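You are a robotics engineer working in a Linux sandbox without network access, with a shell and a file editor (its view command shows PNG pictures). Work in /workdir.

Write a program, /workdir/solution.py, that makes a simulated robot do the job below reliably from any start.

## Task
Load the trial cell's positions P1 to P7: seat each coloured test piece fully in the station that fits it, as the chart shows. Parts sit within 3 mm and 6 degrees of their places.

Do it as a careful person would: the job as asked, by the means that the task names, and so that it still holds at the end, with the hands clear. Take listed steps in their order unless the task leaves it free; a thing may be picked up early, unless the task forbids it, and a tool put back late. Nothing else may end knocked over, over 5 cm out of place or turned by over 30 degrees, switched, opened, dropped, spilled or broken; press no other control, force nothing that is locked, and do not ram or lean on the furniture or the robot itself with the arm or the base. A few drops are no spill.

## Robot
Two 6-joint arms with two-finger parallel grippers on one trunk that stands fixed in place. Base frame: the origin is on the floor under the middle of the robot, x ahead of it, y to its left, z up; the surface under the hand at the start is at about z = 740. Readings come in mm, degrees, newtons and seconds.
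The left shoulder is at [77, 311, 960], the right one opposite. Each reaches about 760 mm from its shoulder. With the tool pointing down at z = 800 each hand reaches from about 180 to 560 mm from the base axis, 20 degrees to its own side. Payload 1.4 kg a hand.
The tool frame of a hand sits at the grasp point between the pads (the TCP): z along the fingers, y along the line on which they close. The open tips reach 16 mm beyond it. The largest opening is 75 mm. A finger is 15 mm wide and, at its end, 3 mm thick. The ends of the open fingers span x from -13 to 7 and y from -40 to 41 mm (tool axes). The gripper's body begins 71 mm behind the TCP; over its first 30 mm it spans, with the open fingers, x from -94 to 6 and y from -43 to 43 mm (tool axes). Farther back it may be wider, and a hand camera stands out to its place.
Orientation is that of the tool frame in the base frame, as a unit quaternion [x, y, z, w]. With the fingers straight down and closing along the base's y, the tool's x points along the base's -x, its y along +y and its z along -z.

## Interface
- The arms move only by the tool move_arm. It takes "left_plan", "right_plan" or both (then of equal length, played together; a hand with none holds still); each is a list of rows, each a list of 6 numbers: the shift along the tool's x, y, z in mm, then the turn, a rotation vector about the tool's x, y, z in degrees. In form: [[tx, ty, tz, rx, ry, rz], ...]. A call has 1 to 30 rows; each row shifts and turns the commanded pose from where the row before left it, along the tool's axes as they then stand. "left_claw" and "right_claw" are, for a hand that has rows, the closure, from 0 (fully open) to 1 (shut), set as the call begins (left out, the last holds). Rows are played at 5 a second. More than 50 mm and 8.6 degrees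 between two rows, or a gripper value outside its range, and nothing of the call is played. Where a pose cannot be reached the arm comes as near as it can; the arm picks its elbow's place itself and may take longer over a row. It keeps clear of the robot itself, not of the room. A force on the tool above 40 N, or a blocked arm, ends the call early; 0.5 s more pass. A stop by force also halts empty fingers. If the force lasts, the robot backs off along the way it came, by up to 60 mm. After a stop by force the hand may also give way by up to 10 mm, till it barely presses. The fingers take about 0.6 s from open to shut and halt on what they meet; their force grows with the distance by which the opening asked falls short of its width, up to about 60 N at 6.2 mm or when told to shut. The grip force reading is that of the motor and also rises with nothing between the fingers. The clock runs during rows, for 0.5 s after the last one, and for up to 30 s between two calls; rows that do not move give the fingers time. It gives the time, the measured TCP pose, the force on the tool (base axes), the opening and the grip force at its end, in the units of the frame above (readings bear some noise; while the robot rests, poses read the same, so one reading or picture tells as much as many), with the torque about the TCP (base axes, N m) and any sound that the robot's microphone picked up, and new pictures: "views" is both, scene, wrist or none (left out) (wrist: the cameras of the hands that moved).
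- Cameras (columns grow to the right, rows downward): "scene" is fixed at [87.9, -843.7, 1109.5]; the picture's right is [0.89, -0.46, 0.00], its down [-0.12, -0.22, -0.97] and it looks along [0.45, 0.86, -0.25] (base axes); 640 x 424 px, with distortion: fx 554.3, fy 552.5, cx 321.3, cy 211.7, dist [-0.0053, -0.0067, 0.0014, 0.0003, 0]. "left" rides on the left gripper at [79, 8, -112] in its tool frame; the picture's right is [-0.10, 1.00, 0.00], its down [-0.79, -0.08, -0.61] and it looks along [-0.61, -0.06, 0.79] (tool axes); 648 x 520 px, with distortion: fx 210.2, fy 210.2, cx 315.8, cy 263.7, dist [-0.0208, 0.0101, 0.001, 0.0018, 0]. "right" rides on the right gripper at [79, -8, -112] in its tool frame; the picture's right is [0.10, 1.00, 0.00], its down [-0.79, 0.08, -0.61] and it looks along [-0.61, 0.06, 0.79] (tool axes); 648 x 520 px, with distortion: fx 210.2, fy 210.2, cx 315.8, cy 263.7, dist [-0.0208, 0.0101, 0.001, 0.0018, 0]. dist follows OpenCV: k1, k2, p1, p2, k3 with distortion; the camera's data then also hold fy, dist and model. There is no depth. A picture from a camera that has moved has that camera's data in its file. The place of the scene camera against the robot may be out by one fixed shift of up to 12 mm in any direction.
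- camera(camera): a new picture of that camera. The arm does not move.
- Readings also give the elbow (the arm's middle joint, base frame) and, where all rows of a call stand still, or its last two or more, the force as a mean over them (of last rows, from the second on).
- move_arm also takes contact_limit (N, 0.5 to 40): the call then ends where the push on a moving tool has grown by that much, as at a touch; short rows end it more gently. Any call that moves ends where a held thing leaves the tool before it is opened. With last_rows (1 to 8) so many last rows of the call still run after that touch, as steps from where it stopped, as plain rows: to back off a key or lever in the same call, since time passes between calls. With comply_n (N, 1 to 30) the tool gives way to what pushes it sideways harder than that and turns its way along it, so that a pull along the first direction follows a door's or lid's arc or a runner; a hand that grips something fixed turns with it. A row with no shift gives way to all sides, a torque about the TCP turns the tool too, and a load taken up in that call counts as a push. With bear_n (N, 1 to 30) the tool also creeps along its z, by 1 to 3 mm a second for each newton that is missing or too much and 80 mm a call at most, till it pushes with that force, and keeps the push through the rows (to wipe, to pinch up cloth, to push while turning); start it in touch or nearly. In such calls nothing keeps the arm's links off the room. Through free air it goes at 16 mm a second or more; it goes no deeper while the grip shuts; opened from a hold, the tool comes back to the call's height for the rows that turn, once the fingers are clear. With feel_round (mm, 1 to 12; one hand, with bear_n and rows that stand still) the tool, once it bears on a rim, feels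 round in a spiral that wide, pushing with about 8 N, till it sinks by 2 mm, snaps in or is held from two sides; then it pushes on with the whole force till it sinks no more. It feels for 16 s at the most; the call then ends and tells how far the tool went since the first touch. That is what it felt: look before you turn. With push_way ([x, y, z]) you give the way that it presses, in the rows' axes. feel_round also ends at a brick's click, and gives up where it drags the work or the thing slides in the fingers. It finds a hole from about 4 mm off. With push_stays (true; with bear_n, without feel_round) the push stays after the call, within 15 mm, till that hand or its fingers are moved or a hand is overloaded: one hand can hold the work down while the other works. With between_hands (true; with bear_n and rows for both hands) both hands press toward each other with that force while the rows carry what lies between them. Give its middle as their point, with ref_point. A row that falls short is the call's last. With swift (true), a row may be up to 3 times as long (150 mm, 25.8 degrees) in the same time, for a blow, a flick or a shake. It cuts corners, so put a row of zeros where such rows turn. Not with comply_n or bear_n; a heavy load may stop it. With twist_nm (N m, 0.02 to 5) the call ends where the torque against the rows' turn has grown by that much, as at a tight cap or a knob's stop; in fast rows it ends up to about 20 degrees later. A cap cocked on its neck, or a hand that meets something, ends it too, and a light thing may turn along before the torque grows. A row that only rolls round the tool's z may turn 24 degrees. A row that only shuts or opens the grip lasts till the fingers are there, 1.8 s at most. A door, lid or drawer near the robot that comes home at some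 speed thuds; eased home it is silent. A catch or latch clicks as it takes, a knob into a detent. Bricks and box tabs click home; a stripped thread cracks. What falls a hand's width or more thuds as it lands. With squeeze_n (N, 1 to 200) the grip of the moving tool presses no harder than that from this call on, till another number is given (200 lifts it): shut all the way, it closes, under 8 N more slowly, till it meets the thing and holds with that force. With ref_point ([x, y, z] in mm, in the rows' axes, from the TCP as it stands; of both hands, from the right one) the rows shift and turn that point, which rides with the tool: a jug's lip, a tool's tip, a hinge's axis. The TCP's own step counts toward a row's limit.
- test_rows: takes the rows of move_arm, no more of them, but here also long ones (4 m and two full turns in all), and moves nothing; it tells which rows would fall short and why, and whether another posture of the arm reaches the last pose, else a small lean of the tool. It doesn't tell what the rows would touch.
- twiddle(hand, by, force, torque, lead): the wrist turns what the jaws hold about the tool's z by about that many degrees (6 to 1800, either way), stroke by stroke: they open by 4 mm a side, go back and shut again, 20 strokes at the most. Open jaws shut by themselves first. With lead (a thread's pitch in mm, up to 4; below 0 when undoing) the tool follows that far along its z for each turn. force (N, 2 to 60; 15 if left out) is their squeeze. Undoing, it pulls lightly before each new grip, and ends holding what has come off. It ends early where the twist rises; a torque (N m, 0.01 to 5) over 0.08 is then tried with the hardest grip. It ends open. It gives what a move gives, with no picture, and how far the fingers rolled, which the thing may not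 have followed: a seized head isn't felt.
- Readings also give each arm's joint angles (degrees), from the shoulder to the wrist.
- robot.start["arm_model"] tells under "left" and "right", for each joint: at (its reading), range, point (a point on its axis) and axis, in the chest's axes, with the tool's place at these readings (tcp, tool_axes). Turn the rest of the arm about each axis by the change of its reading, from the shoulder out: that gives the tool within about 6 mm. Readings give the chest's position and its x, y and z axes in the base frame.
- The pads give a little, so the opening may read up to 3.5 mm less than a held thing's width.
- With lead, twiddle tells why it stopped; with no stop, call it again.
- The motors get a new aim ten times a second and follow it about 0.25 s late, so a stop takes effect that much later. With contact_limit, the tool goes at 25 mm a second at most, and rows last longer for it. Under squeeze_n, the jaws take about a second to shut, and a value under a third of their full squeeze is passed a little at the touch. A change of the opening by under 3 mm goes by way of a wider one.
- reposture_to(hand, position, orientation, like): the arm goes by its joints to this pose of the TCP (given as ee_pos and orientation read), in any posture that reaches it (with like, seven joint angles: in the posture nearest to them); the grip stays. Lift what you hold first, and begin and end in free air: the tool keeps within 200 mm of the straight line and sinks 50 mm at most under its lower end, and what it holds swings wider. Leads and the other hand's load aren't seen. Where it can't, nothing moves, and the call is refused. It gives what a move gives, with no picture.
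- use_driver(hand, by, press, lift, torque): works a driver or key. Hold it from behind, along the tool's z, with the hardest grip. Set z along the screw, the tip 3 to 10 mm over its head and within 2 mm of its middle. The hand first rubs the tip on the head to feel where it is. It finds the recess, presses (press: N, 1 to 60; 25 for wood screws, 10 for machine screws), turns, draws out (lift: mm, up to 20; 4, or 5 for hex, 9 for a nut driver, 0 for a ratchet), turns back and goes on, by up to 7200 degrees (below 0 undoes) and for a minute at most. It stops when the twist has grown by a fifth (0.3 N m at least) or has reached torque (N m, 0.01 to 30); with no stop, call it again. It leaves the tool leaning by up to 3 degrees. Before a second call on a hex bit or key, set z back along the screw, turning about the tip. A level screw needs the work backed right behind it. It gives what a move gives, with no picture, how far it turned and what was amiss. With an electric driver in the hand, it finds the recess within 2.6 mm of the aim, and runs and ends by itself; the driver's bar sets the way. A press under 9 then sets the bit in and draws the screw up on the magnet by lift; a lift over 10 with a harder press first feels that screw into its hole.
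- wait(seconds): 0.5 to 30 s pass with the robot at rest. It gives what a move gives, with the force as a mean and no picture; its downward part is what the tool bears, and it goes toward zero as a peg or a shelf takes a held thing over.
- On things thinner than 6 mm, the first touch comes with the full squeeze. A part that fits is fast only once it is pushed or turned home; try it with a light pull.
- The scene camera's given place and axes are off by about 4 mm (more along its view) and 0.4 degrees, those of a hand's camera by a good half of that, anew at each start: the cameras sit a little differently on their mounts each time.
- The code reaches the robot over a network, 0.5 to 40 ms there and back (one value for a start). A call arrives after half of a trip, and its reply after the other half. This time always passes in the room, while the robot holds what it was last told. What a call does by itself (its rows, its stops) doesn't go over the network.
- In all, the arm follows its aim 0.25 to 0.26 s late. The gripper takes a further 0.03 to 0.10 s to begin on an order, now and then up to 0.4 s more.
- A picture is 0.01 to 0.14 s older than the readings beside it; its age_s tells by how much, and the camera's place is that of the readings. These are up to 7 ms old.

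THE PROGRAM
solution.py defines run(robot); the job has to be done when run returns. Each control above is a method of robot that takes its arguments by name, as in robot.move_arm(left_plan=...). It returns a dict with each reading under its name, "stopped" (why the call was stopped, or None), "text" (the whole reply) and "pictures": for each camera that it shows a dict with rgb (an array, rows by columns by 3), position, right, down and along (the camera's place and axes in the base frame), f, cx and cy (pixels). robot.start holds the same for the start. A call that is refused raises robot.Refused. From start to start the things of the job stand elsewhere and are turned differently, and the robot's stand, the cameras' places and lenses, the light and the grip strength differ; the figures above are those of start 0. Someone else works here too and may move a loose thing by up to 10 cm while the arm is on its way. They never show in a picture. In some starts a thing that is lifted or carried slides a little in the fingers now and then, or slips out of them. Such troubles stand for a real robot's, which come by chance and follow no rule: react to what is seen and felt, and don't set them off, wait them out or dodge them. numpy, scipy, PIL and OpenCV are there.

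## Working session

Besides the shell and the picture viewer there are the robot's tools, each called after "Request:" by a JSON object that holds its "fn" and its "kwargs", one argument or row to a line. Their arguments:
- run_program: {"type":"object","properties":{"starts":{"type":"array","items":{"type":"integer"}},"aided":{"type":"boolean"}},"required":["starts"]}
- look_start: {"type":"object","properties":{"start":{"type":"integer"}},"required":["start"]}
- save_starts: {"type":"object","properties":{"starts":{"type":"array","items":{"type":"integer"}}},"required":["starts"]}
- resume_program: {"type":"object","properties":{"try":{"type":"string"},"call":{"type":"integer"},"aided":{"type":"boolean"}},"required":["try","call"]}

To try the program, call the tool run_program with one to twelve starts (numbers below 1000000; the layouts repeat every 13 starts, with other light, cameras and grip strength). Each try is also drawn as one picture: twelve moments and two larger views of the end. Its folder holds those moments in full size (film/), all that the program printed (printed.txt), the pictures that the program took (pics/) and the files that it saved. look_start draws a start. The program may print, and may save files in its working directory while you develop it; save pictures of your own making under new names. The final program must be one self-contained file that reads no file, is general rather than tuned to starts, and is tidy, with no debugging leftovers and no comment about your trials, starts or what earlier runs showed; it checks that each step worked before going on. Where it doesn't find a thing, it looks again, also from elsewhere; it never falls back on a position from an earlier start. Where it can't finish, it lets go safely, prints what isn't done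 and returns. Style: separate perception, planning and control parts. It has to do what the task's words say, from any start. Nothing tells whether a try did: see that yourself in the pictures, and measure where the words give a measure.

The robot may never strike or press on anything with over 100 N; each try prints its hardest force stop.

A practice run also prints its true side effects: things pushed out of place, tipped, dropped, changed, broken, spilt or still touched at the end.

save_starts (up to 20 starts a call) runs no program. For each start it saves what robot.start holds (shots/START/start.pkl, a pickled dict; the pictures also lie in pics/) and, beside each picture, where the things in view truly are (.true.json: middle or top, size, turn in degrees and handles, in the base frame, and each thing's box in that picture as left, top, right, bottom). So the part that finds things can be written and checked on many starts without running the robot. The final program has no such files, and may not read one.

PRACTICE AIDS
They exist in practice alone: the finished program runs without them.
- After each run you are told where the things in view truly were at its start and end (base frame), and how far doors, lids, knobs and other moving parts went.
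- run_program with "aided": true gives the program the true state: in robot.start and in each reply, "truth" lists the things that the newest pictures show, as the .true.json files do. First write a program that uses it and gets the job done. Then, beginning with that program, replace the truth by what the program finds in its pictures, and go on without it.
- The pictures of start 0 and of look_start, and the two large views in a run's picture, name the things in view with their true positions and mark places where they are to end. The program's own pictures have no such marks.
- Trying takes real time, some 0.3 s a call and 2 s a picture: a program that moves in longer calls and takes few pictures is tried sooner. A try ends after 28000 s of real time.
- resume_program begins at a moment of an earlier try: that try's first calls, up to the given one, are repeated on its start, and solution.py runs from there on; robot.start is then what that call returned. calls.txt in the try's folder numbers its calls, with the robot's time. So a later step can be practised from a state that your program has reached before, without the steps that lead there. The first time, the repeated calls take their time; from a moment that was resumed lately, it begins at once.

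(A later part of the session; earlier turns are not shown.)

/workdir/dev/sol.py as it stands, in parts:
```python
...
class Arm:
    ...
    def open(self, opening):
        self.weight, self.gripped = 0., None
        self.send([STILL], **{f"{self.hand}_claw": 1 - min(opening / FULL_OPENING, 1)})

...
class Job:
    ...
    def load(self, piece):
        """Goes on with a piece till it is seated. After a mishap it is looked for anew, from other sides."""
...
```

```bash
cd /workdir; cat src/20_models.py
```

```text
# ========================================================================================== models

CREASE, CONTOUR, BRIGHT_INSIDE, BRIGHT_LINE = range(4)


class Shape:
    """The solids of an object and the edges by which a camera can find it."""

    def __init__(self, rounding=0., spacing=3.):
        self.rounding, self.spacing = rounding, spacing
        self.solids, self.segments = [], []

    def lines(self, starts, ends, face=UP, other_face=UP, kind=CREASE):
        """Edges between two faces with the given outward normals."""
        count = len(starts)
        faces = [np.broadcast_to(normal, (count, 3)) for normal in (face, other_face)]
        self.segments.append(np.column_stack([starts, ends, *faces, np.broadcast_to(kind, count)]))
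        return self

    def marking(self, outline, z, pose=EYE, kind=CREASE):
        """A closed line on a flat face: a label or the rim of a hole."""
        points = carry(pose, at_height(outline, z))
        return self.lines(points, np.roll(points, -1, 0), pose[:3, Z], pose[:3, Z], kind)

    def prism(self, outline, bottom, top, pose=EYE, rims=(CREASE, CREASE), sides=True):
        low, high = (carry(pose, at_height(outline, z)) for z in (bottom, top))
        self.solids.append(Solid(np.vstack([low, high])))
        faces = unit(np.cross(np.roll(low, -1, 0) - low, high - low))
        for points, cap, kind in zip((low, high), (-pose[:3, Z], pose[:3, Z]), rims):
            if kind is not None:
                self.lines(points, np.roll(points, -1, 0), faces, cap, kind)
        if sides:
            before = np.roll(faces, 1, 0)
            self.lines(low, high, faces, before, np.where(dot(faces, before) > .75, CONTOUR, CREASE))
        return self

    @cached_property
    def corners(self):
        return np.vstack([solid.corners for solid in self.solids])

    @cached_property
    def samples(self):
        """Points along all edges, with their directions, their two faces and their kinds."""
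        segments = np.vstack(self.segments)
        lengths = norm(segments[:, 3:6] - segments[:, :3], axis=1)
        counts = np.maximum(1, np.round(lengths / self.spacing)).astype(int)
        part = np.concatenate([(np.arange(count) + .5) / count for count in counts])
        rows = np.repeat(segments, counts, 0)
        along = rows[:, 3:6] - rows[:, :3]
        return rows[:, :3] + part[:, None] * along, unit(along), rows[:, 6:9], rows[:, 9:12], rows[:, 12]

    def edges_seen_from(self, eye):
        """Visible edge points, their directions and kinds, and whether they bound the object."""
        points, _, face, other, kinds = self.samples
        sight = unit(eye - points)
        a, b = dot(sight, face), dot(sight, other)
        seen = np.flatnonzero(np.where(kinds == CONTOUR, a * b < 0, np.maximum(a, b) > .08))
        lifted = points[seen] + .3 * unit(face + other)[seen]
        for solid in self.solids:
            free = ~solid.hides(eye, lifted)
            seen, lifted = seen[free], lifted[free]
        points, along, face, other, kinds = (part[seen] for part in self.samples)
        outer = (a * b < 0)[seen]
        sideways = unit(np.cross(along, sight[seen]))
        flip = np.where(outer & (dot(sideways, face + other) < 0), -1, 1)[:, None]
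        bulge = np.where(outer[:, None], sideways * flip, unit(face + other))
        core = (face + other) / (1 + dot(face, other))[:, None]
        return points + self.rounding * (bulge - core), along * flip, kinds, outer


# ---- the cell

TABLE_LEVEL, TABLE_X, TABLE_Y = -12., (-350., 460.), (-650., 650.)
PLATE_X, PLATE_Y = (-70.6, 165.), (-224., 224.)
PLATE_ABOVE_FLOOR = 752.
BACK_ROW, PITCH = 96.2, 55.
RAIL_FRONT, RAIL_BACK, RAIL_SIDE, RAIL_TOP = 83.1, 158.2, 214., 93.2
STATIONS = [
    shift(.2, 165, 25.2),
    shift(96.2, 110, 75) @ spin(Z, 30),
    shift(.2, 55, 22.9),
    shift(86.6, 0, 89.6) @ spin(Y, -22) @ spin(Z, 90),
    shift(.2, -55, 27.3) @ spin(Z, -70),
    shift(96.1, -103.9, 62.3) @ spin(X, -15) @ spin(Z, -90),
    shift(.2, -165, 27.6) @ spin(Z, 50),
]
LABELS = [rectangle(18.3, 28.3) + [50.3 if k % 2 else -52.75, (3 - k) * PITCH] for k in range(7)]
PLATE_HUE, RAIL_HUE = 228, 48


def add_plate(shape):
    for k, label in enumerate(LABELS):
        y, back = (3 - k) * PITCH, k % 2
        shape.marking(label, 0, kind=BRIGHT_INSIDE)
        if k < 6:
            here, there = np.array([[[BACK_ROW * back, y, 0]], [[BACK_ROW * (1 - back), y - PITCH, 0]]])
            shape.lines(.75 * here + .25 * there, .25 * here + .75 * there, kind=BRIGHT_LINE)
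        if back:
            foot = shift(BACK_ROW, y)
            shape.prism(circle(20), 0, 4.1, foot, (None, CREASE), sides=False)
            shape.prism(circle(12.9), 4.1, STATIONS[k][Z, 3] - 26, foot, (None, None))
    border = at_height([[75, PLATE_Y[1]], [PLATE_X[0], PLATE_Y[1]], [PLATE_X[0], PLATE_Y[0]],
                        [75, PLATE_Y[0]]], 0)
    shape.lines(border[:-1], border[1:])


def add_stations(shape):
    cup, square, pin, hexagon, forks, slot, twin_pins = STATIONS
    socket, stub, bare = (CONTOUR, CREASE), (None, CREASE), (None, None)
    shape.prism(circle(25.8), -25, 0, cup, stub).marking(circle(18.8), 0, cup)
    shape.prism(rectangle(45.7, 45.7, 3), -24.6, 0, square, socket).marking(rectangle(29.3, 29.3), 0, square)
    shape.prism(circle(24.8), -6.9, 0, pin, socket)
    shape.prism(circle(9.5, 24), 0, 30.6, pin, bare).marking(circle(7.9, 12), 32.6, pin)
    shape.prism(circle(30.8), -25.7, 0, hexagon, socket).marking(circle(16.9, 6), 0, hexagon)
    for screw in circle(24, 6):
        shape.marking(circle(3, 6) + screw, .5, hexagon)
    shape.prism(rectangle(68, 38.9, 3), -27.3, -21.1, forks, stub, sides=False)
    shape.prism(rectangle(59.7, 31.5, 3), -23.1, 0, slot, socket).marking(rectangle(45.8, 18), 0, slot)
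    shape.prism(rectangle(71.9, 35.7, 5), -7.3, 0, twin_pins, socket, sides=False)
    for end in (-1, 1):
        shape.prism(rectangle(9.6, 15.2) + [24 * end, 0], -21.1, 0, forks, stub, sides=False)
        for prong in (-11.2, 11.2):
            shape.prism(rectangle(9.6, 7.2) + [24 * end, prong], -21.1, 13.9, forks, (None, CONTOUR))
        shape.prism(circle(4.8, 16) + [19 * end, 0], 0, 17.1, twin_pins, bare)
        shape.marking(circle(4.1, 8) + [19 * end, 0], 18.6, twin_pins)


def add_rail(shape):
    bar = dict(bottom=RAIL_TOP - 5.7, top=RAIL_TOP - 1, rims=(CONTOUR, CONTOUR), sides=False)
    posts = [(RAIL_BACK, 0)] + [(x, y) for x in (RAIL_FRONT, RAIL_BACK) for y in (-RAIL_SIDE, RAIL_SIDE)]
    for post in posts:
        shape.prism(rectangle(11.3, 11.3) + post, 0, RAIL_TOP, rims=(None, CONTOUR))
    shape.prism(rectangle(4.7, 2 * RAIL_SIDE) + [RAIL_BACK, 0], **bar)
    for y in (-RAIL_SIDE, RAIL_SIDE):
        shape.prism(rectangle(RAIL_BACK - RAIL_FRONT, 4.7) + [(RAIL_FRONT + RAIL_BACK) / 2, y], **bar)
    return shape


def rail_walls(bottom, top):
    sides = [block((RAIL_FRONT - 6, RAIL_BACK + 6), (y - 6, y + 6), (bottom, top))
             for y in (-RAIL_SIDE, RAIL_SIDE)]
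    return sides + [block((RAIL_BACK - 6, RAIL_BACK + 6), (-RAIL_SIDE, RAIL_SIDE), (bottom, top))]


CELL = Shape()
add_plate(CELL)
add_stations(CELL)
TABLE = block(TABLE_X, TABLE_Y, (TABLE_LEVEL - 1, TABLE_LEVEL))
PLATE = block(PLATE_X, PLATE_Y, (TABLE_LEVEL, 0))
CHART_ZONE = Solid(np.array([[x, y, z] for y in (-380., 380.)
                             for x, z in ((205, TABLE_LEVEL), (310, 290), (460, 290), (460, TABLE_LEVEL))]))
FIXED_OBSTACLES = [*CELL.solids, *rail_walls(0, RAIL_TOP), PLATE, CHART_ZONE]
add_rail(CELL)
RAIL = add_rail(Shape(spacing=40))
RAIL_FRAME, RAIL_POINTS = RAIL.solids + rail_walls(0, 7), RAIL.samples[0][::3]
LABEL_CARDS = [Shape().prism(label, 0, .2).solids[0] for label in LABELS]
BRIGHT_PARTS = LABEL_CARDS + [solid for solid in CELL.solids if solid.middle[Y] > -2.3 * PITCH]


# ---- the pieces

@dataclass
class Pinch:
    """A way to take a piece between the jaws."""
    turn: np.ndarray        # from the piece's frame to one in which the jaws close along y
    width: float
    face: tuple             # width and height of the flat on which a pad bears
    cost: float = 0.
    room: float = 24.       # how much wider than the piece the jaws come down
    on_corners: bool = False

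    @property
    def opening(self):
        return self.width + self.room

    @property
    def release(self):
        return self.width + min(self.room, 13)


@dataclass(eq=False)
class Piece:
    """A test piece. Its frame is at its middle, with z up as it sits in its station."""
    name: str
    hue: float | None       # None for white
    shape: Shape
    symmetries: np.ndarray  # turns that leave the piece looking the same
    rests: np.ndarray       # turns under which it lies still on a table; the first is upright
    pinches: list
    grip_heights: tuple     # heights of the grasp point over its middle
    seat: np.ndarray        # its pose when it is fully seated
    stroke: float           # the way from the mouth of the station down to the seat
    weight: float           # N
    yaws: np.ndarray = field(init=False)

    def __post_init__(self):
        upright = (self.symmetries[:, Z, Z] > .99).sum()
        self.yaws = np.arange(0, 360 / upright, 15.)

    @property
    def axis(self):
        """The direction in which it comes out of its station."""
        return self.seat[:3, Z]

    @property
    def rolls(self):
        """Whether it lies in its station on journals, free to turn about its length."""
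        return bool((np.abs(self.symmetries[:, Z, Z]) < .9).any())

    def off_seat(self, pose):
        """Shift and turn of the piece from its seat, in the station's axes."""
        return vector_of(inv(self.seat) @ self.like(pose, self.seat))

    def in_station(self, pose):
        off = self.off_seat(pose)
        return norm(off[:2]) < 5 and -5 < off[Z] < self.stroke and norm(off[4 if self.rolls else 3:5]) < 12

    def like(self, pose, reference):
        """Of the poses in which the piece looks the same, the one turned least from the reference."""
        poses = pose @ self.symmetries
        return poses[np.einsum("nij,ij->n", poses[:, :3, :3], reference[:3, :3]).argmax()]


def turns_about(axis, count, flip_axis):
    turns = spin(axis, np.arange(count) * 360 / count)
    return np.vstack([turns, turns @ spin(flip_axis, 180)])


def peg(outline, height, rounding, holes=()):
    shape = Shape(rounding, spacing=2.).prism(outline, -height / 2, height / 2)
    for hole in holes:
        shape.marking(hole, height / 2).marking(hole, height / 2, spin(X, 180))
    return shape


def shaft_shape():
    shape = Shape(rounding=1., spacing=2.).prism(circle(16.2, 8, 22.5), -17, 17, spin(Y, 90))
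    for end in (-90, 90):
        shape.prism(circle(7, 16), 17, 36, spin(Y, end), (None, CREASE))
    return shape


def across_corners(diagonal, width, height, skews):
    """Pinches on two opposite corners, for a piece whose faces cannot be reached."""
    return [Pinch(spin(Z, diagonal + skew - 90), width * np.cos(np.radians(skew)), (0, height), 5 + abs(skew) / 2,
                  12., True) for skew in skews]


LENGTHWISE, END_TO_END = spin(Z, -90), spin(X, 90)

STANDING_OR_LYING = spin(X, [0, 90])
ON_ANY_FACE = np.array([EYE, spin(X, 90), spin(Y, 90)])
PIECES = [
    Piece("red slug", 2, peg(circle(17), 54, 2.4), turns_about(Z, 24, X), STANDING_OR_LYING,
          [Pinch(EYE, 34, (0, 50)), Pinch(END_TO_END, 54, (21, 21))], (12, 17, 22), STATIONS[0] @ shift(z=9), 18, 1.9),
    Piece("blue block", 218, peg(rectangle(28, 28), 54, 2.7), turns_about(Z, 4, X), STANDING_OR_LYING,
          [Pinch(EYE, 28, (24, 50)), Pinch(END_TO_END, 54, (24, 24)), *across_corners(45, 38.5, 50, (0, -15, 15))],
          (12, 17, 22), STATIONS[1] @ shift(z=9), 18, 1.6),
    Piece("green bush", 135, peg(circle(17), 44, 1., [circle(10.5)]), turns_about(Z, 24, X), STANDING_OR_LYING,
          [Pinch(EYE, 34, (0, 42)), Pinch(END_TO_END, 44, (24, 24))], (8, 15), STATIONS[2] @ shift(z=23), 31.6, .9),
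    Piece("yellow plug", 45, peg(circle(15, 6), 56, 2.1), turns_about(Z, 6, X), STANDING_OR_LYING,
          [Pinch(EYE, 26, (13, 52)), Pinch(END_TO_END, 56, (20, 20)), *across_corners(0, 29.5, 52, (0,))],
          (13, 18, 23), STATIONS[3] @ shift(z=10), 18, 1.2),
    Piece("orange shaft", 21, shaft_shape(), turns_about(X, 8, Z), EYE[None],
          [Pinch(EYE, 30, (32, 12))], (7, 10), STATIONS[4] @ shift(z=7), 21.9, 1.4),
    Piece("purple key", 273, peg(rectangle(44, 16), 48, 2.4), turns_about(Z, 2, X), ON_ANY_FACE,
          [Pinch(EYE, 16, (40, 44)), Pinch(LENGTHWISE, 44, (12, 44), .3), Pinch(END_TO_END, 48, (40, 12)),
           *across_corners(20, 46, 44, (0, 15)), *across_corners(-20, 46, 44, (0, -15))],
          (15, 20), STATIONS[5] @ shift(z=8), 16, 1.2),
    Piece("white link", None, peg(rectangle(64, 24, 5), 22, 1.5, [circle(6, 16) + [x, 0] for x in (-19, 19)]),
          turns_about(Z, 2, X), STANDING_OR_LYING,
          [Pinch(EYE, 24, (54, 20)), Pinch(LENGTHWISE, 64, (14, 20), 9, 11.), Pinch(END_TO_END, 22, (54, 20))],
          (10, 13), STATIONS[6] @ shift(z=11), 18.6, .9),
]


# ---- the robot; its hand is given in the tool frame

FULL_OPENING = 75.
FINGER_FRONT, FINGER_TIP = 6., 16.
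FINGER_LEVELS = np.array([14., 8., 0., -8., -20., -35., -50., -60.])
FINGER_THICKNESS = np.array([3.3, 4.3, 5.8, 7., 11.4, 17.9, 23.8, 23.7])
FINGER_BACK = np.array([-5.3, -11., -17.9, -23., -30.3, -40.9])
FINGER_PROFILE = np.array([(6, 16), (-5, 16), (-20, -2), (-40, -26), (-60, -42), (-92, -52), (-92, -63),
                           (6, -63)], float)
BODY_PROFILE = np.array([(6, -60), (-94, -60), (-94, -101), (6, -101)], float)
CAMERA_PROFILE = np.array([(6, -115), (62, -113), (74, -98), (98, -118), (86, -132)], float)
CAMERA_AXIS, CAMERA_FIELD = np.array([-.61, 0., .79]), np.cos(np.radians(50))
HAND_BODY = [block((-94, 8), (-66, 66), (-101, -60)), block((-75, -13), (-31, 31), (-200, -101))]


def finger_thickness(z):
    return np.interp(-z, -FINGER_LEVELS, FINGER_THICKNESS)


def finger_shape(opening):
    """The outline of the two fingers as the hand's own camera sees it."""
    shape, facing = Shape(spacing=2.), unit(np.array([1., 0., -.5]))
    front = np.full(len(FINGER_LEVELS), FINGER_FRONT)
    for side in (-1, 1):
        ridge = np.c_[front, side * (opening / 2 + FINGER_THICKNESS), FINGER_LEVELS]
        back = np.c_[FINGER_BACK, np.full(6, side * opening / 2), FINGER_LEVELS[:6]]
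        tip = np.array([[FINGER_FRONT, side * (opening / 2 + y), FINGER_TIP] for y in (.5, 2)])
        for line in (ridge, back, tip):
            shape.lines(line[:-1], line[1:], facing, facing)
    return shape


def hand_solids(opening):
    """What hides things from the hand's camera, drawn a little too large."""
    profile = FINGER_PROFILE[[0, 1, 2, 3, 6, 7]] + [1, 1.5]
    fingers = [Solid(np.array([[x, side * (opening / 2 + y), z] for x, z in profile
                               for y in (1, finger_thickness(z) + 1.5)])) for side in (-1, 1)]
    return fingers + HAND_BODY


def eye_of(hand):
    return np.array([79., 8 * SIDES[hand], -112.])


def sight_line(hand):
    """Points on the way from the hand's camera to what it holds."""
    return np.linspace(eye_of(hand), [0., 0., 12.], 12)[1:-3]


def points_round(profile, spacing):
    edges = zip(profile, np.roll(profile, -1, 0))
    return np.vstack([np.linspace(a, b, int(norm(b - a) / spacing) + 1, endpoint=False) for a, b in edges])


FINGER_RIM, BODY_RIM, CAMERA_RIM = (points_round(profile, spacing) for profile, spacing in
                                    ((FINGER_PROFILE, 8), (BODY_PROFILE, 15), (CAMERA_PROFILE, 12)))


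def hand_points(hand, opening):
    """Points on the skin of the gripper and its camera."""
    depth = finger_thickness(FINGER_RIM[:, 1])
    layers = [(FINGER_RIM, side * (opening / 2 + y)) for side in (-1, 1) for y in (0, depth)]
    layers += [(BODY_RIM, y) for y in np.linspace(-43, 43, 6)]
    layers += [(CAMERA_RIM, 8 * SIDES[hand] + y) for y in (-14, 0, 14)]
    return np.vstack([np.insert(rim, 1, y, axis=1) for rim, y in layers])


def around(points, size):
    """The solid that wraps cubes of this half size at the points."""
    return Solid((np.asarray(points)[:, None] + block(*[(-size, size)] * 3).corners).reshape(-1, 3))


STAND = [block((-85, 160), (-432, 432), (808, 868)), block((-40, 40), (-40, 40), (868, 1600)),
         *(block((10, 110), (y - 50, y + 50), (868, 1020)) for y in (-300, 300))]
STAND_RIM = np.array([(x, side * y) for x, y in ((145, 110), (145, 270), (145, 415), (0, 415)) for side in (-1, 1)])


def arm_solids(hand, joints):
    """Rough base-frame bodies of an arm: upper arm, forearm, wrist, gripper and camera."""
    elbow, bend, wrist, tool = arm_frames(hand, joints)
    knuckle = carry(elbow, np.array([[0., 0., 0.], [0., 0., FOREARM_RISE]]))
    motors = carry(wrist, np.array([[0., 0., 0.], [0., 0., 65.], [70., 0., 0.]]))
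    gripper = [[x, y, z] for y in (-50, 50) for x, z in FINGER_PROFILE[[0, 1, 5]]]
    gripper = np.vstack([gripper, HAND_BODY[0].corners])
    camera = np.vstack([np.insert(CAMERA_PROFILE, 1, y, axis=1) for y in (-22, 22)])
    return [around([shoulder_of(hand), elbow[:3, 3]], 38), around([*knuckle, bend[:3, 3]], 38),
            around([bend[:3, 3], *motors], 34), Solid(carry(tool, gripper)), Solid(carry(tool, camera))]
```

```bash
cd /workdir; cat dev/build.py; grep -n "" runs/034_start120/log.txt | sed -n '/PLAN purple key r/,$p' | head -130 | cut -c1-200
```

```text
"""python3 dev/build.py [final] : src/*.py -> solution.py (dev: with hooks) and dev/sol.py"""
import glob,sys,re
src=''.join(open(f).read() for f in sorted(glob.glob('/workdir/src/*.py')))
dev=src+'\n\n'+open('/workdir/dev/hooks.py').read()
open('/workdir/dev/sol.py','w').write(dev)
if 'final' in sys.argv: open('/workdir/solution.py','w').write(''.join(l for l in src.splitlines(True) if not l.strip().startswith('dbg(')))
elif 'dev' in sys.argv: open('/workdir/solution.py','w').write(dev.replace('_DROP=None','_DROP='+(sys.argv[2] if len(sys.argv)>2 else 'None')))
289: 701.2 PLAN purple key right lean 65 w46+12 c16.6 [-252.6   -8.3   33.8] -> None
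290: 716.5 v99 r q0.71 n1356 [ 0.1  1.  -1.6  0.   0.   0.2] 
291: 716.5   spot white link 0.56 [-184.8 -108.4   -0.    89.9    5.6    5.6]
292: 716.5   spot purple key 0.83 [-248.7   -3.1   12.5    0.     0.1  121.9]
293: 719.4 v100 r q0.70 n1180 [-0.9  0.2 -0.5 -0.2 -0.   0.1] 
294: 719.4   track purple key 0.95 [-249.8   -3.9   13.3   -0.     0.3  118.8] 
295: 719.4   pick purple key h26 [-0.   2.9  2.8  0.2  0.2  3.1]
296: 724.2 v101 r q0.76 n837 [-0.5  1.7 -0.3 -0.1  0.   0.4] 
297: 724.2   track purple key 0.92 [-248.8   -2.4   11.4   -0.     0.3  120. ] 
298: 724.2   pick purple key h0 [-1.1 -1.5  0.  -0.3 -0.1 -0.8]
299: 725.8 GRIP purple key 45.0 want 46.0 at [15.3  0.4 18.2]
300: 728.5 v102 r q0.72 n1286 [ 0.8  0.2 -0.8 -0.1  0.   0.2] 
301: 728.5   held q0.89 chg [-0.1  0.3  0.1 -0.4 -0.5 -0. ]  [-248.7   -2.9   66.1] 
302: 744.8 v103 r q0.80 n1246 [ 0.1 -0.6  1.2  0.1 -0.1  0. ] 
303: 744.8   held q0.92 chg [-0.1 -0.   0.3 -1.6 -0.2 -0.7]  [ 90.4 -88.4 109.3] 
304: 750.5 v104 r q0.78 n1259 [-0.9 -0.7  0.9  0.  -0.2 -0. ] 
305: 750.5   held q0.92 chg [-0.  -0.   0.2 -1.1  0.1 -0.5]  [ 96.3 -95.3  94.9] 
306: 750.5   line_up [-1.7 -1.7 10.7 -0.5 -0.2  0.6] F [3.6, 1.6, 0.0]
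307: 755.3 v105 r q0.80 n1247 [ 1.4 -0.2  1.1 -0.   0.1  0. ] 
308: 755.3   held q0.89 chg [ 0.  -0.   0.1 -0.9 -0.  -0.4]  [ 98.7 -99.6  97.6] 
309: 755.3   line_up [ 3.   0.6 12.2 -0.2 -0.7 -0.6] F [0.3, 0.3, -1.7]
310: 760.0 NOTE creep [-0.  -0.3  0.9 -0.5 -1.1  0. ]
311: 760.0 v106 r q0.78 n1265 [ 0.  -0.3  0.6  0.1 -0.1  0. ] 
312: 760.0   held q0.94 chg [-0.  -0.1  0.1 -0.9  0.1 -0.4]  [ 96.6 -96.7  93.8] 
313: 760.0   line_up [-0.4 -1.   9.3 -0.1 -0.2  0.5] F [1.4, -0.2, 0.3]
314: 762.0 v107 r q0.79 n1262 [ 0.1 -0.6  1.   0.1 -0.1 -0.1] 
315: 762.0   held q0.92 chg [-0.   0.   0.1 -0.3  0.1 -0.2]  [ 96.8 -97.5  94. ] 
316: 762.0   line_up [ 0.4 -0.9  9.3 -0.2 -0.3  0.4] F [-3.5, -2.4, -2.8]
317: 772.1 v108 r q0.77 n1258 [-0.  -0.3  0.9  0.  -0.   0.1] 
318: 772.1   held q0.91 chg [ 0.1 -0.   0.  -0.3  0.3 -0.2]  [ 97.2 -97.1  94.4] 
319: 772.1   line_up [-0.1 -0.5  9.8 -0.1 -0.   0.2] F [-2.9, -0.4, -2.4]
320: 774.0   lowered [ 0.8 -0.4  0.9 -0.  -0.1  0.2] F [-4.4, -0.9, 0.7]
321: 776.8   pressed [ 0.5 -0.8 13.1 -0.2 -0.1  0.3] F [-1.5, 0.3, 2.1]
322: 779.5   pressed [-0.9 -1.1 13.3 -0.1 -0.3  0.1] F [1.1, 3.0, 4.4]
323: 779.5 v109 r q0.75 n1185 [ 0.3 -0.2  0.5  0.2  0.1  0. ] 
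324: 779.5   held q0.91 chg [ 0.1 -0.  -0.  -0.5  0.6 -0.4]  [ 95.5 -97.7  83. ] 
325: 779.5   inside [-0.5 -0.6 13.6 -0.  -0.2  0.1] F [1.1, 3.0, 4.4]
326: 785.3 v110 r q0.78 n1278 [-0.7 -0.5  1.1  0.  -0.1 -0.1] 
327: 785.3   held q0.94 chg [-0.  -0.   0.  -0.1  0.  -0.1]  [ 94.  -98.   92.9] 
328: 785.3   line_up [ 1.  -3.7  8.1 -0.8 -0.5  0.4] F [-8.0, -4.1, -2.3]
329: 794.6 v111 r q0.80 n1235 [-0.3 -0.5  0.4  0.1 -0.1 -0. ] 
330: 794.6   held q0.88 chg [ 0.  -0.1  0.  -0.3  0.2 -0.2]  [ 98.5 -96.8  99.5] 
331: 794.6   line_up [ 0.1  0.  14.8 -0.1 -0.2  0.1] F [0.0, 0.8, -0.5]
332: 796.7   lowered [ 0.1  0.1 -0.9 -0.2 -0.3  0.1] F [-9.1, -2.8, 0.9]
333: 799.4   pressed [-2.  -0.8 14.  -0.2 -0.7 -0.2] F [-4.7, -0.7, 1.4]
334: 802.1   pressed [-1.9 -0.6 13.6 -0.1 -0.3  0. ] F [-5.5, -0.1, 4.5]
335: 802.1 v112 r q0.75 n1186 [ 0.6 -0.1  0.5  0.3  0.1  0. ] 
336: 802.1   held q0.90 chg [ 0.1 -0.  -0.1 -0.4  0.6 -0.3]  [ 95.8 -97.2  83.2] 
337: 802.1   inside [-0.9 -0.2 13.9  0.1 -0.3 -0. ] F [-5.5, -0.1, 4.5]
338: 808.0 v113 r q0.80 n1251 [-1.  -0.7  0.3  0.  -0.1 -0. ] 
339: 808.0   held q0.89 chg [-0.   0.  -0.   0.1  0.2 -0. ]  [ 96.8 -96.5  96.6] 
340: 808.0   line_up [-1.1  0.4 12.  -0.2  0.   0.1] F [3.0, 0.8, -2.2]
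341: 809.9 v114 r q0.80 n1254 [-0.5 -0.3  0.2  0.  -0.1 -0. ] 
342: 809.9   held q0.90 chg [ 0.  -0.  -0.  -0.1  0.4 -0. ]  [ 96.7 -98.4  96.3] 
343: 809.9   line_up [ 0.8  0.4 11.2 -0.3 -0.2 -0.3] F [4.1, 2.1, -1.3]
344: 812.9 v115 r q0.78 n1256 [-0.2 -0.2  0.5  0.1 -0.  -0. ] 
345: 812.9   held q0.92 chg [ 0.  -0.  -0.   0.   0.4 -0. ]  [ 96.1 -97.6  95.7] 
346: 812.9   line_up [-0.  -0.2 10.9 -0.4 -0.2  0. ] F [-1.0, -0.1, -1.3]
347: 814.8   lowered [-0.1  0.5 -0.1 -0.3 -0.1 -0.1] F [-9.7, -4.2, 1.7]
348: 817.5   pressed [-1.2  0.8 13.5  0.   0.1  0.1] F [5.0, 3.4, 3.1]
349: 820.2   pressed [-2.   0.9 13.6  0.6  0.1 -0.1] F [-4.5, -1.0, 2.9]
350: 820.2 v116 r q0.76 n1186 [ 0.3  0.   0.3  0.2  0.1 -0. ] 
351: 820.2   held q0.91 chg [ 0.1 -0.  -0.1 -0.4  0.6 -0.3]  [ 95.5 -97.6  83.1] 
352: 820.2   inside [-0.8 -0.3 13.8  0.8  0.2 -0.1] F [-4.5, -1.0, 2.9]
353: 826.0 v117 r q0.80 n1235 [-0.1 -0.3  1.   0.1 -0.  -0. ] 
354: 826.0   held q0.90 chg [ 0.  -0.  -0.   0.   0.3 -0. ]  [ 99.6 -94.8  97.1] 
355: 826.0   line_up [-1.5 -0.3 13.  -0.1 -0.1  0.3] F [-9.0, -4.2, -1.4]
356: 829.9 v118 r q0.80 n1230 [ 0.  -0.3  0.9  0.  -0.  -0. ] 
357: 829.9   held q0.90 chg [-0.  -0.   0.1  0.   0.4  0. ]  [100.3 -95.9  99.5] 
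358: 829.9   line_up [-0.1  0.1 15.  -0.3 -0.4 -0. ] F [-5.7, -2.6, -1.6]
359: 832.0   lowered [ 1.4  0.9  0.8 -0.3 -0.4 -0.1] F [-13.2, -5.0, 1.6]
360: 834.7   pressed [-0.2 -1.9 14.5  0.   0.1  0.4] F [2.9, 2.0, 3.0]
361: 837.5   pressed [-1.8 -2.1 14.6  0.3 -0.2  0. ] F [-1.9, 0.2, 4.3]
362: 837.5 v119 r q0.75 n1184 [ 0.7  0.3  0.3  0.2  0.1 -0. ] 
363: 837.5   held q0.90 chg [ 0.1 -0.  -0.1 -0.3  0.9 -0.3]  [ 96.7 -96.3  83.7] 
364: 837.5   inside [-1.7  0.7 14.6  0.4 -0.1 -0.1] F [-1.9, 0.2, 4.3]
365: 843.3 v120 r q0.77 n1225 [-0.2 -0.   0.3  0.1 -0.1  0. ] 
366: 843.3   held q0.80 chg [ 2.1 -0.2 -2.5  2.4  1.   0.9]  [ 94.5 -98.2  86.2] 
367: 843.3   line_up [ 0.4 -2.   1.5 -0.3 -0.  -0.1] F [5.8, 2.4, -2.3]
368: 848.7 v121 r q0.79 n1266 [-0.7 -0.4  0.4  0.  -0.1  0.1] 
369: 848.7   held q0.91 chg [-0.4  0.   0.1  0.   0.6  0. ]  [ 97.6 -97.6  94.3] 
370: 848.7   line_up [ 0.4 -0.1  9.5 -0.2 -0.   0. ] F [2.5, 1.6, -1.5]
371: 850.6   lowered [ 0.5 -0.   0.6 -0.2 -0.1  0. ] F [-5.9, -1.6, 1.1]
372: 853.3   pressed [-2.  -1.  13.7 -0.2 -0.8 -0.7] F [1.1, 1.2, 2.0]
373: 856.0   pressed [-2.2 -1.1 13.7 -0.  -0.5 -0.3] F [-6.4, -0.6, 2.6]
374: 856.0 v122 r q0.76 n1183 [1.  0.  0.4 0.2 0.1 0. ] 
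375: 856.0   held q0.92 chg [-0.  -0.  -0.2  0.2  0.8  0. ]  [ 96.  -97.8  83.4] 
376: 856.0   inside [-0.3 -0.1 14.   0.1 -0.4  2.4] F [-6.4, -0.6, 2.6]
377: 861.9 v123 r q0.77 n1244 [-0.7 -0.3  0.6  0.1 -0.1  0.1] 
378: 861.9   held q0.92 chg [-0.3 -0.   0.3 -0.4  1.2 -0.3]  [ 96.4 -99.3  90.9] 
379: 861.9   line_up [ 2.1 -0.8  5.8 -0.2 -0.4  0.2] F [-1.9, -0.7, -1.8]
380: 868.5 v124 r q0.79 n1232 [-0.7 -0.5  0.6  0.1 -0.1 -0. ] 
381: 868.5   held q0.90 chg [-0.1 -0.   0.1 -0.4  0.7 -0.4]  [ 97.3 -96.9  93. ] 
382: 868.5   line_up [-0.4 -0.2  8.5 -0.1  0.1  0.7] F [-5.3, -2.3, -2.1]
383: 870.3   lowered [-0.7 -0.5 -0.2 -0.2  0.1  0.7] F [-7.0, -2.9, 1.5]
384: 873.0   pressed [-5.5  2.1 16.8  1.   0.6  0.5] F [5.8, 3.7, -0.9]
385: 875.7   pressed [-6.6  3.7 17.   1.4  0.7  0.1] F [6.5, 4.2, 1.8]
386: 875.7 v125 r q0.77 n1140 [ 0.7  0.3 -0.4  0.2  0.1 -0. ] 
387: 875.7   held q0.83 chg [-0.2 -0.   0.2 -0.7  0.4 -0.5]  [101.  -92.8  85.2] 
388: 875.7   inside [-5.1  5.5 17.   1.5  0.8 -3. ] F [6.5, 4.2, 1.8]
389: 882.9 v126 r q0.78 n1232 [-1.4 -0.5 -0.1  0.1 -0.1  0. ] 
390: 882.9   held q0.91 chg [-0.1  0.   0.2  0.   0.7 -0. ]  [ 98.5 -96.2  98.1] 
391: 882.9   line_up [-2.1 -0.3 13.6 -0.   0.2  0.3] F [6.5, 3.2, -0.6]
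392: 884.9 v127 r q0.81 n1224 [-0.5 -0.3  0.   0.  -0.1 -0. ] 
393: 884.9   held q0.92 chg [-0.1  0.   0.1 -0.   0.5 -0.1]  [ 98.9 -98.6  98.3] 
394: 884.9   line_up [ 0.4  0.2 13.2 -0.1 -0.2 -0.3] F [4.0, 2.2, -1.7]
395: 888.1   lowered [-0.5 -0.4  1.3 -0.1 -0.1 -0.2] F [-3.3, -0.6, 2.1]
396: 890.8   pressed [-2.  -1.  13.9  0.5  0.3  0.2] F [-0.2, 1.5, -0.7]
397: 893.5   pressed [-2.7 -1.2 13.5  0.3  0.4  0.5] F [-0.3, 2.3, 2.2]
398: 893.5 v128 r q0.76 n1185 [0.  0.1 0.2 0.2 0.1 0.1] 
399: 893.5   held q0.89 chg [ 0.1 -0.  -0.  -0.   1.1 -0.2]  [ 95.6 -98.2  83.1] 
400: 893.5   inside [-0.3 -0.3 13.6  0.4  0.4  0.3] F [-0.3, 2.3, 2.2]
401: 899.4 v129 r q0.79 n1233 [ 0.3  0.1  0.3  0.  -0.   0. ] 
402: 899.4   held q0.89 chg [-0.1 -0.   0.1  0.1  0.6  0.1]  [ 97.5 -96.   98.1] 
403: 899.4   line_up [ 0.5 -0.2 13.6 -0.  -0.1 -0.1] F [-0.4, 0.3, -1.9]
404: 901.5   lowered [-0.  -0.1 -0.9 -0.1 -0.1 -0.1] F [-8.9, -4.0, 1.0]
405: 904.2   pressed [ 1.1  0.5 13.4  0.1 -0.1 -0.4] F [-2.4, -0.8, 1.7]
406: 906.9   pressed [ 1.3  0.3 13.5  0.7  0.2 -0.3] F [3.8, 3.4, 3.8]
407: 906.9 v130 r q0.75 n1180 [-0.4  0.2 -0.3  0.2  0.  -0.1] 
408: 906.9   held q0.91 chg [ 0.2 -0.1 -0.1 -0.2  1.1 -0.2]  [ 95.8 -97.3  83.2] 
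409: 906.9   inside [-1.1  0.  13.9  0.8  0.3 -0.2] F [3.8, 3.4, 3.8]
410: 914.1 v131 r q0.77 n1266 [-0.2 -0.3  0.1  0.   0.   0. ] 
411: 914.1   held q0.92 chg [-0.1  0.   0.   0.3  0.6  0.1]  [ 93.1 -99.3  94.2] 
412: 914.1   line_up [ 1.  -1.4  9.  -0.4 -0.1  0.2] F [-1.8, -1.0, -1.1]
413: 918.0 v132 r q0.79 n1252 [-0.  -0.2  0.1  0.  -0.  -0. ] 
414: 918.0   held q0.89 chg [-0.   0.   0.   0.1  0.6 -0. ]  [ 94.9 -98.   96.8] 
415: 918.0   line_up [-0.3  0.1 11.8 -0.   0.2  0.2] F [-1.2, -1.2, -2.0]
416: 921.3   lowered [-0.7  1.2  0.9  0.3  0.3  0.1] F [-8.0, -3.4, 1.2]
417: 924.0   pressed [-1.2  2.9 13.6  0.7  0.3 -0.3] F [-0.5, 1.0, 1.6]
418: 926.9   pressed [-1.4  2.9 13.4  0.6  0.4  0. ] F [2.0, 1.9, 3.1]
```

```bash
cd /workdir; python3 -c "
import json
d=json.load(open('shots/3/pics/000_scene.true.json'))
print(type(d)); print(json.dumps(d)[:1500])" 2>&1 || ls shots/3 shots/3/*; grep -h "held" runs/023_start*/log.txt | grep -m5 " T\["; cat src/30_vision.py | sed -n 1,330p
```

```text
<class 'dict'>
{"time_s": 0.0, "things": [{"name": "round slug", "centre": [471.0, 85.0, 767.0], "size": [34.0, 34.0, 54.0], "yaw": 90.0, "tilt": 0, "foot_top_z": [740.0, 794.0], "box": [342, 219, 358, 243]}, {"name": "square block", "centre": [583.0, -366.0, 767.0], "size": [28.0, 28.0, 54.0], "yaw": 158.0, "tilt": 0, "foot_top_z": [740.0, 794.0], "box": [326, 69, 340, 93]}, {"name": "hollow bush", "centre": [473.0, -193.0, 762.0], "size": [34.0, 34.0, 44.0], "yaw": 55.0, "tilt": 0, "foot_top_z": [740.0, 784.0], "box": [357, 126, 372, 147]}, {"name": "hexagon plug", "centre": [517.0, 137.0, 768.0], "size": [30.0, 26.0, 56.0], "yaw": 90.0, "tilt": 0, "foot_top_z": [740.0, 796.0], "box": [320, 237, 333, 259]}, {"name": "short shaft", "centre": [514.0, 262.0, 755.0], "size": [72.0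, 30.0, 30.0], "yaw": -141.0, "tilt": 0, "foot_top_z": [740.0, 770.0], "box": [301, 293, 334, 315]}, {"name": "flat key", "centre": [413.0, 391.0, 764.0], "size": [44.0, 16.0, 48.0], "yaw": -155.0, "tilt": 0, "foot_top_z": [740.0, 788.0], "box": [344, 366, 370, 385]}, {"name": "two-hole link", "centre": [495.0, -22.0, 751.0], "size": [64.0, 24.0, 22.0], "yaw": -155.0, "tilt": 0, "foot_top_z": [740.0, 762.0], "box": [333, 185, 360, 202]}]}
 103.1   held q0.77 chg [-0.7 -0.3  1.4  0.4  1.8 -0.1]  [-27.7 453.5  70.4] T[484.0, 353.0, 822.0] y-163.0 t0
 113.5   held q0.78 chg [-0.3 -0.2  0.5  0.2  1.4 -0.1]  [  1.5 167.1  89.3] T[513.0, 67.0, 842.0] y163.0 t1
 119.0   held q0.75 chg [-0.1 -0.1  0.3  0.2  1.5 -0.1]  [  4.2 163.8  60.4] T[516.0, 64.0, 813.0] y163.0 t2
 122.9   held q0.73 chg [-0.2 -0.1  0.3  0.2  1.5 -0.1]  [  2.6 163.3  60.6] T[514.0, 63.0, 813.0] y162.0 t2
 134.8   held q0.59 chg [ 0.2  0.1  0.2 -0.1  1.6  0. ]  [  0.2 165.4  34.6] T[512.0, 65.0, 787.0] y162.0 t1


# ====================================================================================== perception

GAMMA = 2.2


def white_of(picture):
    """The colour that grey has in this camera."""
    rgb = picture["rgb"].reshape(-1, 3).astype(np.float32)
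    grey = rgb[(rgb.min(1) > 50) & (rgb.max(1) < 245) & (np.ptp(rgb, axis=1) < .25 * rgb.max(1))]
    return np.median(grey / grey.mean(1, keepdims=True), 0) if len(grey) else np.ones(3, np.float32)


class View:
    """A picture with its lens, its pose in the cell and the things that hide parts of it."""

    def __init__(self, picture, white):
        self.light = cv2.GaussianBlur((picture["rgb"].astype(np.float32) / white) ** GAMMA, (0, 0), .5)
        self.image = self.light ** (1 / GAMMA)
        self.size = np.array(self.image.shape[1::-1])
        self.focal = np.array([picture["f"], picture.get("fy", picture["f"])])
        self.centre = np.array([picture["cx"], picture["cy"]])
        self.lens = np.array(picture.get("dist", [0] * 5), float)
        left, _, right = np.linalg.svd(np.array([picture[key] for key in ("right", "down", "along")]).T)
        self.given = shift(*picture["position"])
        self.given[:3, :3] = left @ right
        self.pose = self.given
        self.robot = []         # the robot's own solids, in the camera's frame
        self.registered = False

    def pixels(self, local):
        flat = local[..., :2] / np.maximum(local[..., 2:], 1.)
        x, y = flat[..., 0], flat[..., 1]
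        k1, k2, p1, p2, k3 = self.lens
        r2 = np.minimum(x * x + y * y, 6)
        gain = 1 + r2 * (k1 + r2 * (k2 + r2 * k3))
        bent = np.stack([x * gain + 2 * p1 * x * y + p2 * (r2 + 2 * x * x),
                         y * gain + 2 * p2 * x * y + p1 * (r2 + 2 * y * y)], -1)
        return np.clip(bent * self.focal + self.centre, -2e4, 2e4)

    def shows(self, local):
        uv = self.pixels(local)
        inside = (uv > 4).all(-1) & (uv < self.size - 5).all(-1)
        return inside & (norm(local[..., :2], axis=-1) < 2.2 * local[..., 2])

    def project(self, points):
        return self.pixels(carry(inv(self.pose), points))

    def grain(self, pose):
        """Millimetres per pixel at a thing with this pose."""
        return norm(pose[:3, 3] - self.pose[:3, 3]) / self.focal[0]

    def on_level(self, uv, z):
        """Where a pixel's ray meets a level plane of the cell; None if it does not."""
        matrix = np.c_[np.diag(np.r_[self.focal, 0])[:, :2], np.r_[self.centre, 1]]
        flat = cv2.undistortPoints(np.array(uv, float).reshape(1, 1, 2), matrix, self.lens).ravel()
        way = self.pose[:3, :3] @ np.r_[flat, 1]
        length = (z - self.pose[Z, 3]) / way[Z]
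        return self.pose[:3, 3] + length * way if length > 0 else None

    def sample(self, image, uv):
        """An image's values at pixels that are given in rows."""
        if not uv.size:
            return np.zeros(uv.shape[:-1] + image.shape[2:])
        rows = uv.reshape(-1, *uv.shape[-2:]).astype(np.float32)
        values = cv2.remap(np.asarray(image, np.float32), rows, None, cv2.INTER_LINEAR, borderMode=cv2.BORDER_REPLICATE)
        return values.reshape(uv.shape[:-1] + image.shape[2:])

    def at(self, image, pose, points):
        """An image's values at points of a frame that has this pose in the camera; 0 out of view."""
        local = carry(pose, points)
        return self.sample(image, self.pixels(local)) * self.shows(local)

    def cover(self, solids, pose=None, grow=0):
        """Mask of solids that are given in the cell, or in a frame with this pose in the camera."""
        mask = np.zeros(self.size[::-1], np.uint8)
        pose = inv(self.pose) if pose is None else pose
        for solid in solids:
            local = carry(pose, solid.corners)
            if (local[:, Z] > 5).any():
                behind = local[:, Z] <= 5
                local = np.vstack([local[~behind], *(towards_lens(local[~behind], b) for b in local[behind])])
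                fill_hull(mask, self.pixels(local))
        return cv2.dilate(mask, np.ones((2 * grow + 1,) * 2, np.uint8)) > 0

    @cached_property
    def robot_mask(self):
        return self.cover(self.robot, EYE, grow=1)

    @cached_property
    def hsv(self):
        return cv2.cvtColor(self.image / 255, cv2.COLOR_RGB2HSV)

    def hue_match(self, hue, tolerance):
        off = np.abs((self.hsv[..., 0] - hue + 180) % 360 - 180)
        return ramp(off, 1.25 * tolerance, .75 * tolerance) * ramp(self.hsv[..., 2], .04, .1)

    @cached_property
    def blueness(self):
        """How much each pixel has the colour of the plate."""
        return self.hue_match(PLATE_HUE, 30) * ramp(self.hsv[..., 1], .14, .26)

    def tint(self, piece):
        """How much each pixel has the piece's colour, from 0 to 1; None for the white piece."""
        if piece.hue is None:
            return None
        saturation = self.hsv[..., 1]
        gaps = [abs(piece.hue - other.hue) for other in PIECES if other is not piece and other.hue is not None]
        tint = self.hue_match(piece.hue, min(30, min(gaps) / 2)) * ramp(saturation, .2, .38)
        if abs(piece.hue - PLATE_HUE) < 30:
            tint = np.where(self.cover([PLATE], grow=2), tint * ramp(saturation, .48, .62), tint)
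        return tint

    @cached_property
    def whiteness(self):
        """How much each pixel outshines the table, leaving out the labels and the metal that may glint."""
        light, plain = self.hsv[..., 2], (self.hsv[..., 1] < .18) & ~self.robot_mask
        on_table = plain & self.cover([TABLE])
        round_about = cv2.medianBlur((255 * light.clip(0, 1)).astype(np.uint8), 121) / 255
        table = np.maximum(round_about, np.median(light[on_table]) if on_table.any() else 1)
        return (ramp(light / table, 1.1, 1.25) * plain * ~self.cover(BRIGHT_PARTS, grow=2)).astype(np.float32)

    def marks_of(self, piece):
        """How surely each pixel shows the piece, and how surely it does not."""
        tint = self.tint(piece)
        if tint is None:
            return self.whiteness, ramp(self.hsv[..., 1], .18, .3)
        rail = self.cover(RAIL_FRAME if abs(piece.hue - RAIL_HUE) < 30 else [], grow=2)
        return tint * ~rail, 1 - self.hue_match(piece.hue, 30) * ramp(self.hsv[..., 1], .15, .3)

    def level_map(self, image, xs, ys, z):
        """The image as it would lie on a level plane of the cell, and which of that is in view."""
        x, y = np.meshgrid(xs, ys, indexing="ij")
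        local = carry(inv(self.pose), np.stack([x, y, np.full_like(x, z)], -1))
        return self.sample(image, self.pixels(local)), self.shows(local)


def towards_lens(points, behind):
    """Where the lines from the points to one behind the camera come close to the lens."""
    part = (points[:, Z:] - 5) / (points[:, Z:] - behind[Z])
    return points + part * (behind - points)


def fill_hull(mask, uv, value=1):
    hull = cv2.convexHull(np.round(uv * 8).astype(np.int32))
    cv2.fillConvexPoly(mask, hull, value, shift=3)


# ---- fitting a shape to the edges in a picture

EDGE_NOISE = .7


@dataclass
class Fit:
    change: np.ndarray       # the correction that was found, as a pose
    information: np.ndarray  # how firmly the picture fixes it
    quality: float           # the share of the expected edge points that lie on an edge
    count: int


def find_edges(view, uv, normals, kinds, reach, tint=None, outer=None):
    """The offset along each normal to the likeliest edge, and that edge's strength."""
    steps = np.arange(-reach - 1.5, reach + 1.51, .5)
    across = uv[:, None] + steps[:, None] * normals[:, None]
    tangents = (normals[:, ::-1] * [1, -1])[:, None]
    linear = sum(view.sample(view.light, across + k * tangents) for k in (-1, 0, 1)) / 3
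    profile = linear ** (1 / GAMMA)
    slope = profile[:, 3:-1] - profile[:, 1:-3]
    strength = np.sqrt(np.square(slope).mean(2))
    strength[kinds == BRIGHT_INSIDE] = slope[kinds == BRIGHT_INSIDE].mean(2).clip(0)
    light = np.pad(profile[kinds == BRIGHT_LINE].mean(2), ((0, 0), (2, 2)), mode="edge")
    strength[kinds == BRIGHT_LINE] = (light[:, 4:-4] - np.maximum(light[:, :-8], light[:, 8:])).clip(0)
    offsets, middle = steps[3:-3], strength[:, 1:-1]
    peaks = (middle >= strength[:, :-2]) & (middle > strength[:, 2:]) & (middle > 3.5)
    score = peaks * np.sqrt(middle) * np.exp(-.5 * (offsets / (.6 * reach)) ** 2)
    if tint is not None:
        colour = view.sample(tint, across)
        fall = (colour[:, :-6] - colour[:, 6:]).clip(0)
        score *= np.where(outer[:, None], .25 + fall, 1)
    rows, best = np.arange(len(uv)), score.argmax(1)
    found, peak = score[rows, best] > 0, middle[rows, best]
    # A lens blurs light, not grey values: the edge's true middle is where the light changes fastest.
    steepness = np.where((kinds == BRIGHT_LINE)[:, None], strength, norm(linear[:, 3:-1] - linear[:, 1:-3], axis=2))
    best = np.clip(best - 1 + steepness[rows[:, None], best[:, None] + [0, 1, 2]].argmax(1), 0, len(offsets) - 1)
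    before, top, after = (steepness[rows, best + k] for k in range(3))
    between = np.clip(.25 * (before - after) / np.minimum(before - 2 * top + after, -1e-6), -.25, .25)
    return np.where(found, offsets[best] + between, 0), np.where(found, peak, 0)


def fit_edges(view, shape, pivot, placing, covariance, reaches, blockers=(), tint=None, start=None):
    """Finds the change for which the shape, at pivot @ change @ placing in the camera, fits the picture.

    The covariance tells how large a change is likely; blockers are solids in the camera's frame."""
    prior = inv(covariance)
    change = np.zeros(6) if start is None else np.array(start, float)
    for turn, reach in enumerate(reaches):
        in_pivot = pose_of(change) @ placing
        in_camera = pivot @ in_pivot
        if turn in (0, len(reaches) - 2):
            points, along, kinds, outer = shape.edges_seen_from(inv(in_camera)[:3, 3])
            local = carry(in_camera, points)
            seen = np.flatnonzero(view.shows(local))
            for solid in (*view.robot, *blockers):
                seen = seen[~solid.hides(np.zeros(3), local[seen])]
            points, along, kinds, outer = points[seen], along[seen], kinds[seen], outer[seen]
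        if len(points) < 12:
            return Fit(EYE, np.zeros((6, 6)), 0., 0)
        local = carry(in_camera, points)
        uv = view.pixels(local)
        normals = unit(view.pixels(carry(in_camera, points + .5 * along)) - uv)[:, ::-1] * [1, -1]
        offsets, strength = find_edges(view, uv, normals, kinds, reach, tint, outer)
        pull = normals * view.focal / local[:, Z:]
        pull = np.c_[pull, -dot(pull, local[:, :2]) / local[:, Z]] @ pivot[:3, :3]
        slopes = np.c_[pull, np.radians(np.cross(carry(in_pivot, points) - change[:3], pull))]
        trust = ramp(strength, 0, 25) * np.where(kinds >= BRIGHT_INSIDE, 3, 1) / EDGE_NOISE ** 2
        step = np.zeros(6)
        for width in (.5, .5, .3, .2, .2, .2):
            weighted = slopes.T * trust / (1 + ((offsets - slopes @ step) / (width * reach)) ** 2)
            information = weighted @ slopes
            step = np.linalg.solve(information + prior, weighted @ offsets - prior @ change)
        change += step
    on_edge = (strength > 0) & (np.abs(offsets - slopes @ step) < .8)
    quality = np.average(on_edge, weights=np.where(kinds >= BRIGHT_INSIDE, 3, 1))
    return Fit(pose_of(change), information, quality, len(points))


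# ---- finding the cell

CELL_QUALITY = .6


def find_plate(views):
    """Roughly where the blue plate lies, as a pose in the frame in which the views' poses are given."""
    step, half = 5., 300.
    axis = np.arange(-1000, 1001, step)
    evidence = np.zeros((len(axis), len(axis)), np.float32)
    for view in views:
        flat, shown = view.level_map((view.blueness - .25) * ~view.robot_mask, axis, axis, 0.)
        evidence += flat * shown
    x, y = np.meshgrid(*[np.arange(-half, half + 1, step)] * 2, indexing="ij")
    guesses = []
    for yaw in range(-90, 91, 3):
        cos, sin = spin(Z, yaw)[:2, X]
        u, v = x * cos + y * sin, y * cos - x * sin
        beyond = np.maximum(np.maximum(PLATE_X[0] - u, u - PLATE_X[1]), np.abs(v) - PLATE_Y[1])
        template = np.select([beyond < 0, beyond < 30], [1, -1.5]).astype(np.float32)
        score = cv2.matchTemplate(evidence, template, cv2.TM_CCORR)
        i, j = np.unravel_index(score.argmax(), score.shape)
        guesses.append((score[i, j], shift(axis[i] + half, axis[j] + half) @ spin(Z, yaw)))
    return max(guesses, key=lambda guess: guess[0])[1]


def colour_misfit(view):
    """A measure of how ill poses of the cell in the camera suit the blue of the plate and the yellow of the rail."""
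    floor = grid(np.arange(PLATE_X[0] - 27, PLATE_X[1], 18), np.arange(-252, 253, 18), [1.])
    for solid in (*CELL.solids, *(around(card.corners, 3) for card in LABEL_CARDS)):
        floor = floor[~solid.hides(view.pose[:3, 3], floor)]
    labels = np.array([card.middle for card in LABEL_CARDS[::2]])
    blue = cv2.blur((view.blueness - .5) * ~view.robot_mask, (3, 3))
    yellow = cv2.blur(view.hue_match(RAIL_HUE, 15) * ramp(view.hsv[..., 1], .3, .5), (5, 5))
    beside = off_plate(floor) > 0
    terms = (blue, floor[beside], 1), (blue, floor[~beside], -1), (blue, labels, 5), (yellow, RAIL_POINTS, -2)
    return lambda cells: sum(weight * view.at(image, cells, points).sum(-1) for image, points, weight in terms)


def search_cell(view):
    """The camera's pose in the cell when its present estimate may be far off, or None."""
    doubt, fits = np.array([40, 40, 30, 4, 4, 5]), []
    for cell in random_search(colour_misfit(view), inv(view.pose), 1000, 14, doubt,
                              np.geomspace(.4, .06, 14)[:, None] * doubt):
        fit = fit_edges(view, CELL, cell, EYE, spread(30, 30, 20, 4, 4, 4), (12, 9, 6, 4, 3, 2, 2))
        fits.append((fit.quality * (fit.count > 200), inv(cell @ fit.change)))
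        if fits[-1][0] > CELL_QUALITY + .15:
            break
    quality, pose = max(fits, key=lambda found: found[0])
    return pose if quality > CELL_QUALITY else None


def fit_cell(view, covariance, blockers):
    """The fit that corrects a view's pose by the cell's edges, or None. The search widens till one holds."""
    def fit_from(start, looseness, reaches):
        fit = fit_edges(view, CELL, EYE, inv(view.pose), looseness * covariance, reaches, blockers, start=start)
        wanted = CELL_QUALITY + (looseness > 1) * .06 * (1 + ramp(fit.count, 1200, 400))
        dbg("fit", fit)
        return fit, fit.quality > wanted and fit.count > (200 if looseness > 1 else 80)

    if np.diag(covariance)[:3].max() < 4 ** 2:
        for looseness, reaches in ((1, (5, 3, 2, 2)), (25, (14, 10, 7, 5, 3, 2, 2))):
            fit, holds = fit_from(None, looseness, reaches)
            if holds or fit.count < 200:
                return fit if holds else None
    found = search_cell(view)
    fit, holds = fit_from(None if found is None else vector_of(inv(found) @ view.pose), 25, (7, 5, 3, 2, 2))
    return fit if holds else None


def find_mount(view, tool, opening):
    """The camera's true pose on its hand, from the outline of the fingers."""
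    nominal = inv(tool) @ view.given
    fit = fit_edges(view, finger_shape(opening), EYE, inv(nominal), spread(3, 3, 3, .25, .25, .25),
                    (14, 10, 6, 4, 3, 2, 2))
    dbg("mount", fit)
    return nominal @ inv(fit.change)


class Calibration:
    """Where the cell stands and how the arms differ from their readings, learnt from pictures."""

    ARM_USUAL = np.r_[np.zeros(6), .55, .25, .45, .39, 0, 0, 0, .2, .2]   # offsets, sag, wind-up
    ARM_SPREAD = np.r_[np.full(6, 2.5), np.full(3, .5), np.full(6, .15)]
    LEFT_OVER = spread(.7, .7, .7, .17, .17, .17)

    def __init__(self):
        self.prior = inv(spread(30, 30, 10, .25, .35, 4, *self.ARM_SPREAD, *self.ARM_SPREAD))
        self.restart(EYE)

    def restart(self, cell):
        self.usual = np.r_[cell[:3, 3], vector_of(spin(Y, .6) @ cell)[3:], self.ARM_USUAL, self.ARM_USUAL]
        self.values, self.covariance = self.usual.copy(), inv(self.prior)
        self.sightings = {hand: [] for hand in SIDES}

    @property
    def cell(self):
        return pose_of(self.values[:6])

    def joint_error(self, hand, joints, lag=0., values=None):
        """True joint angles less their readings; lag is the reading less the command."""
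        values = self.values if values is None else values
```

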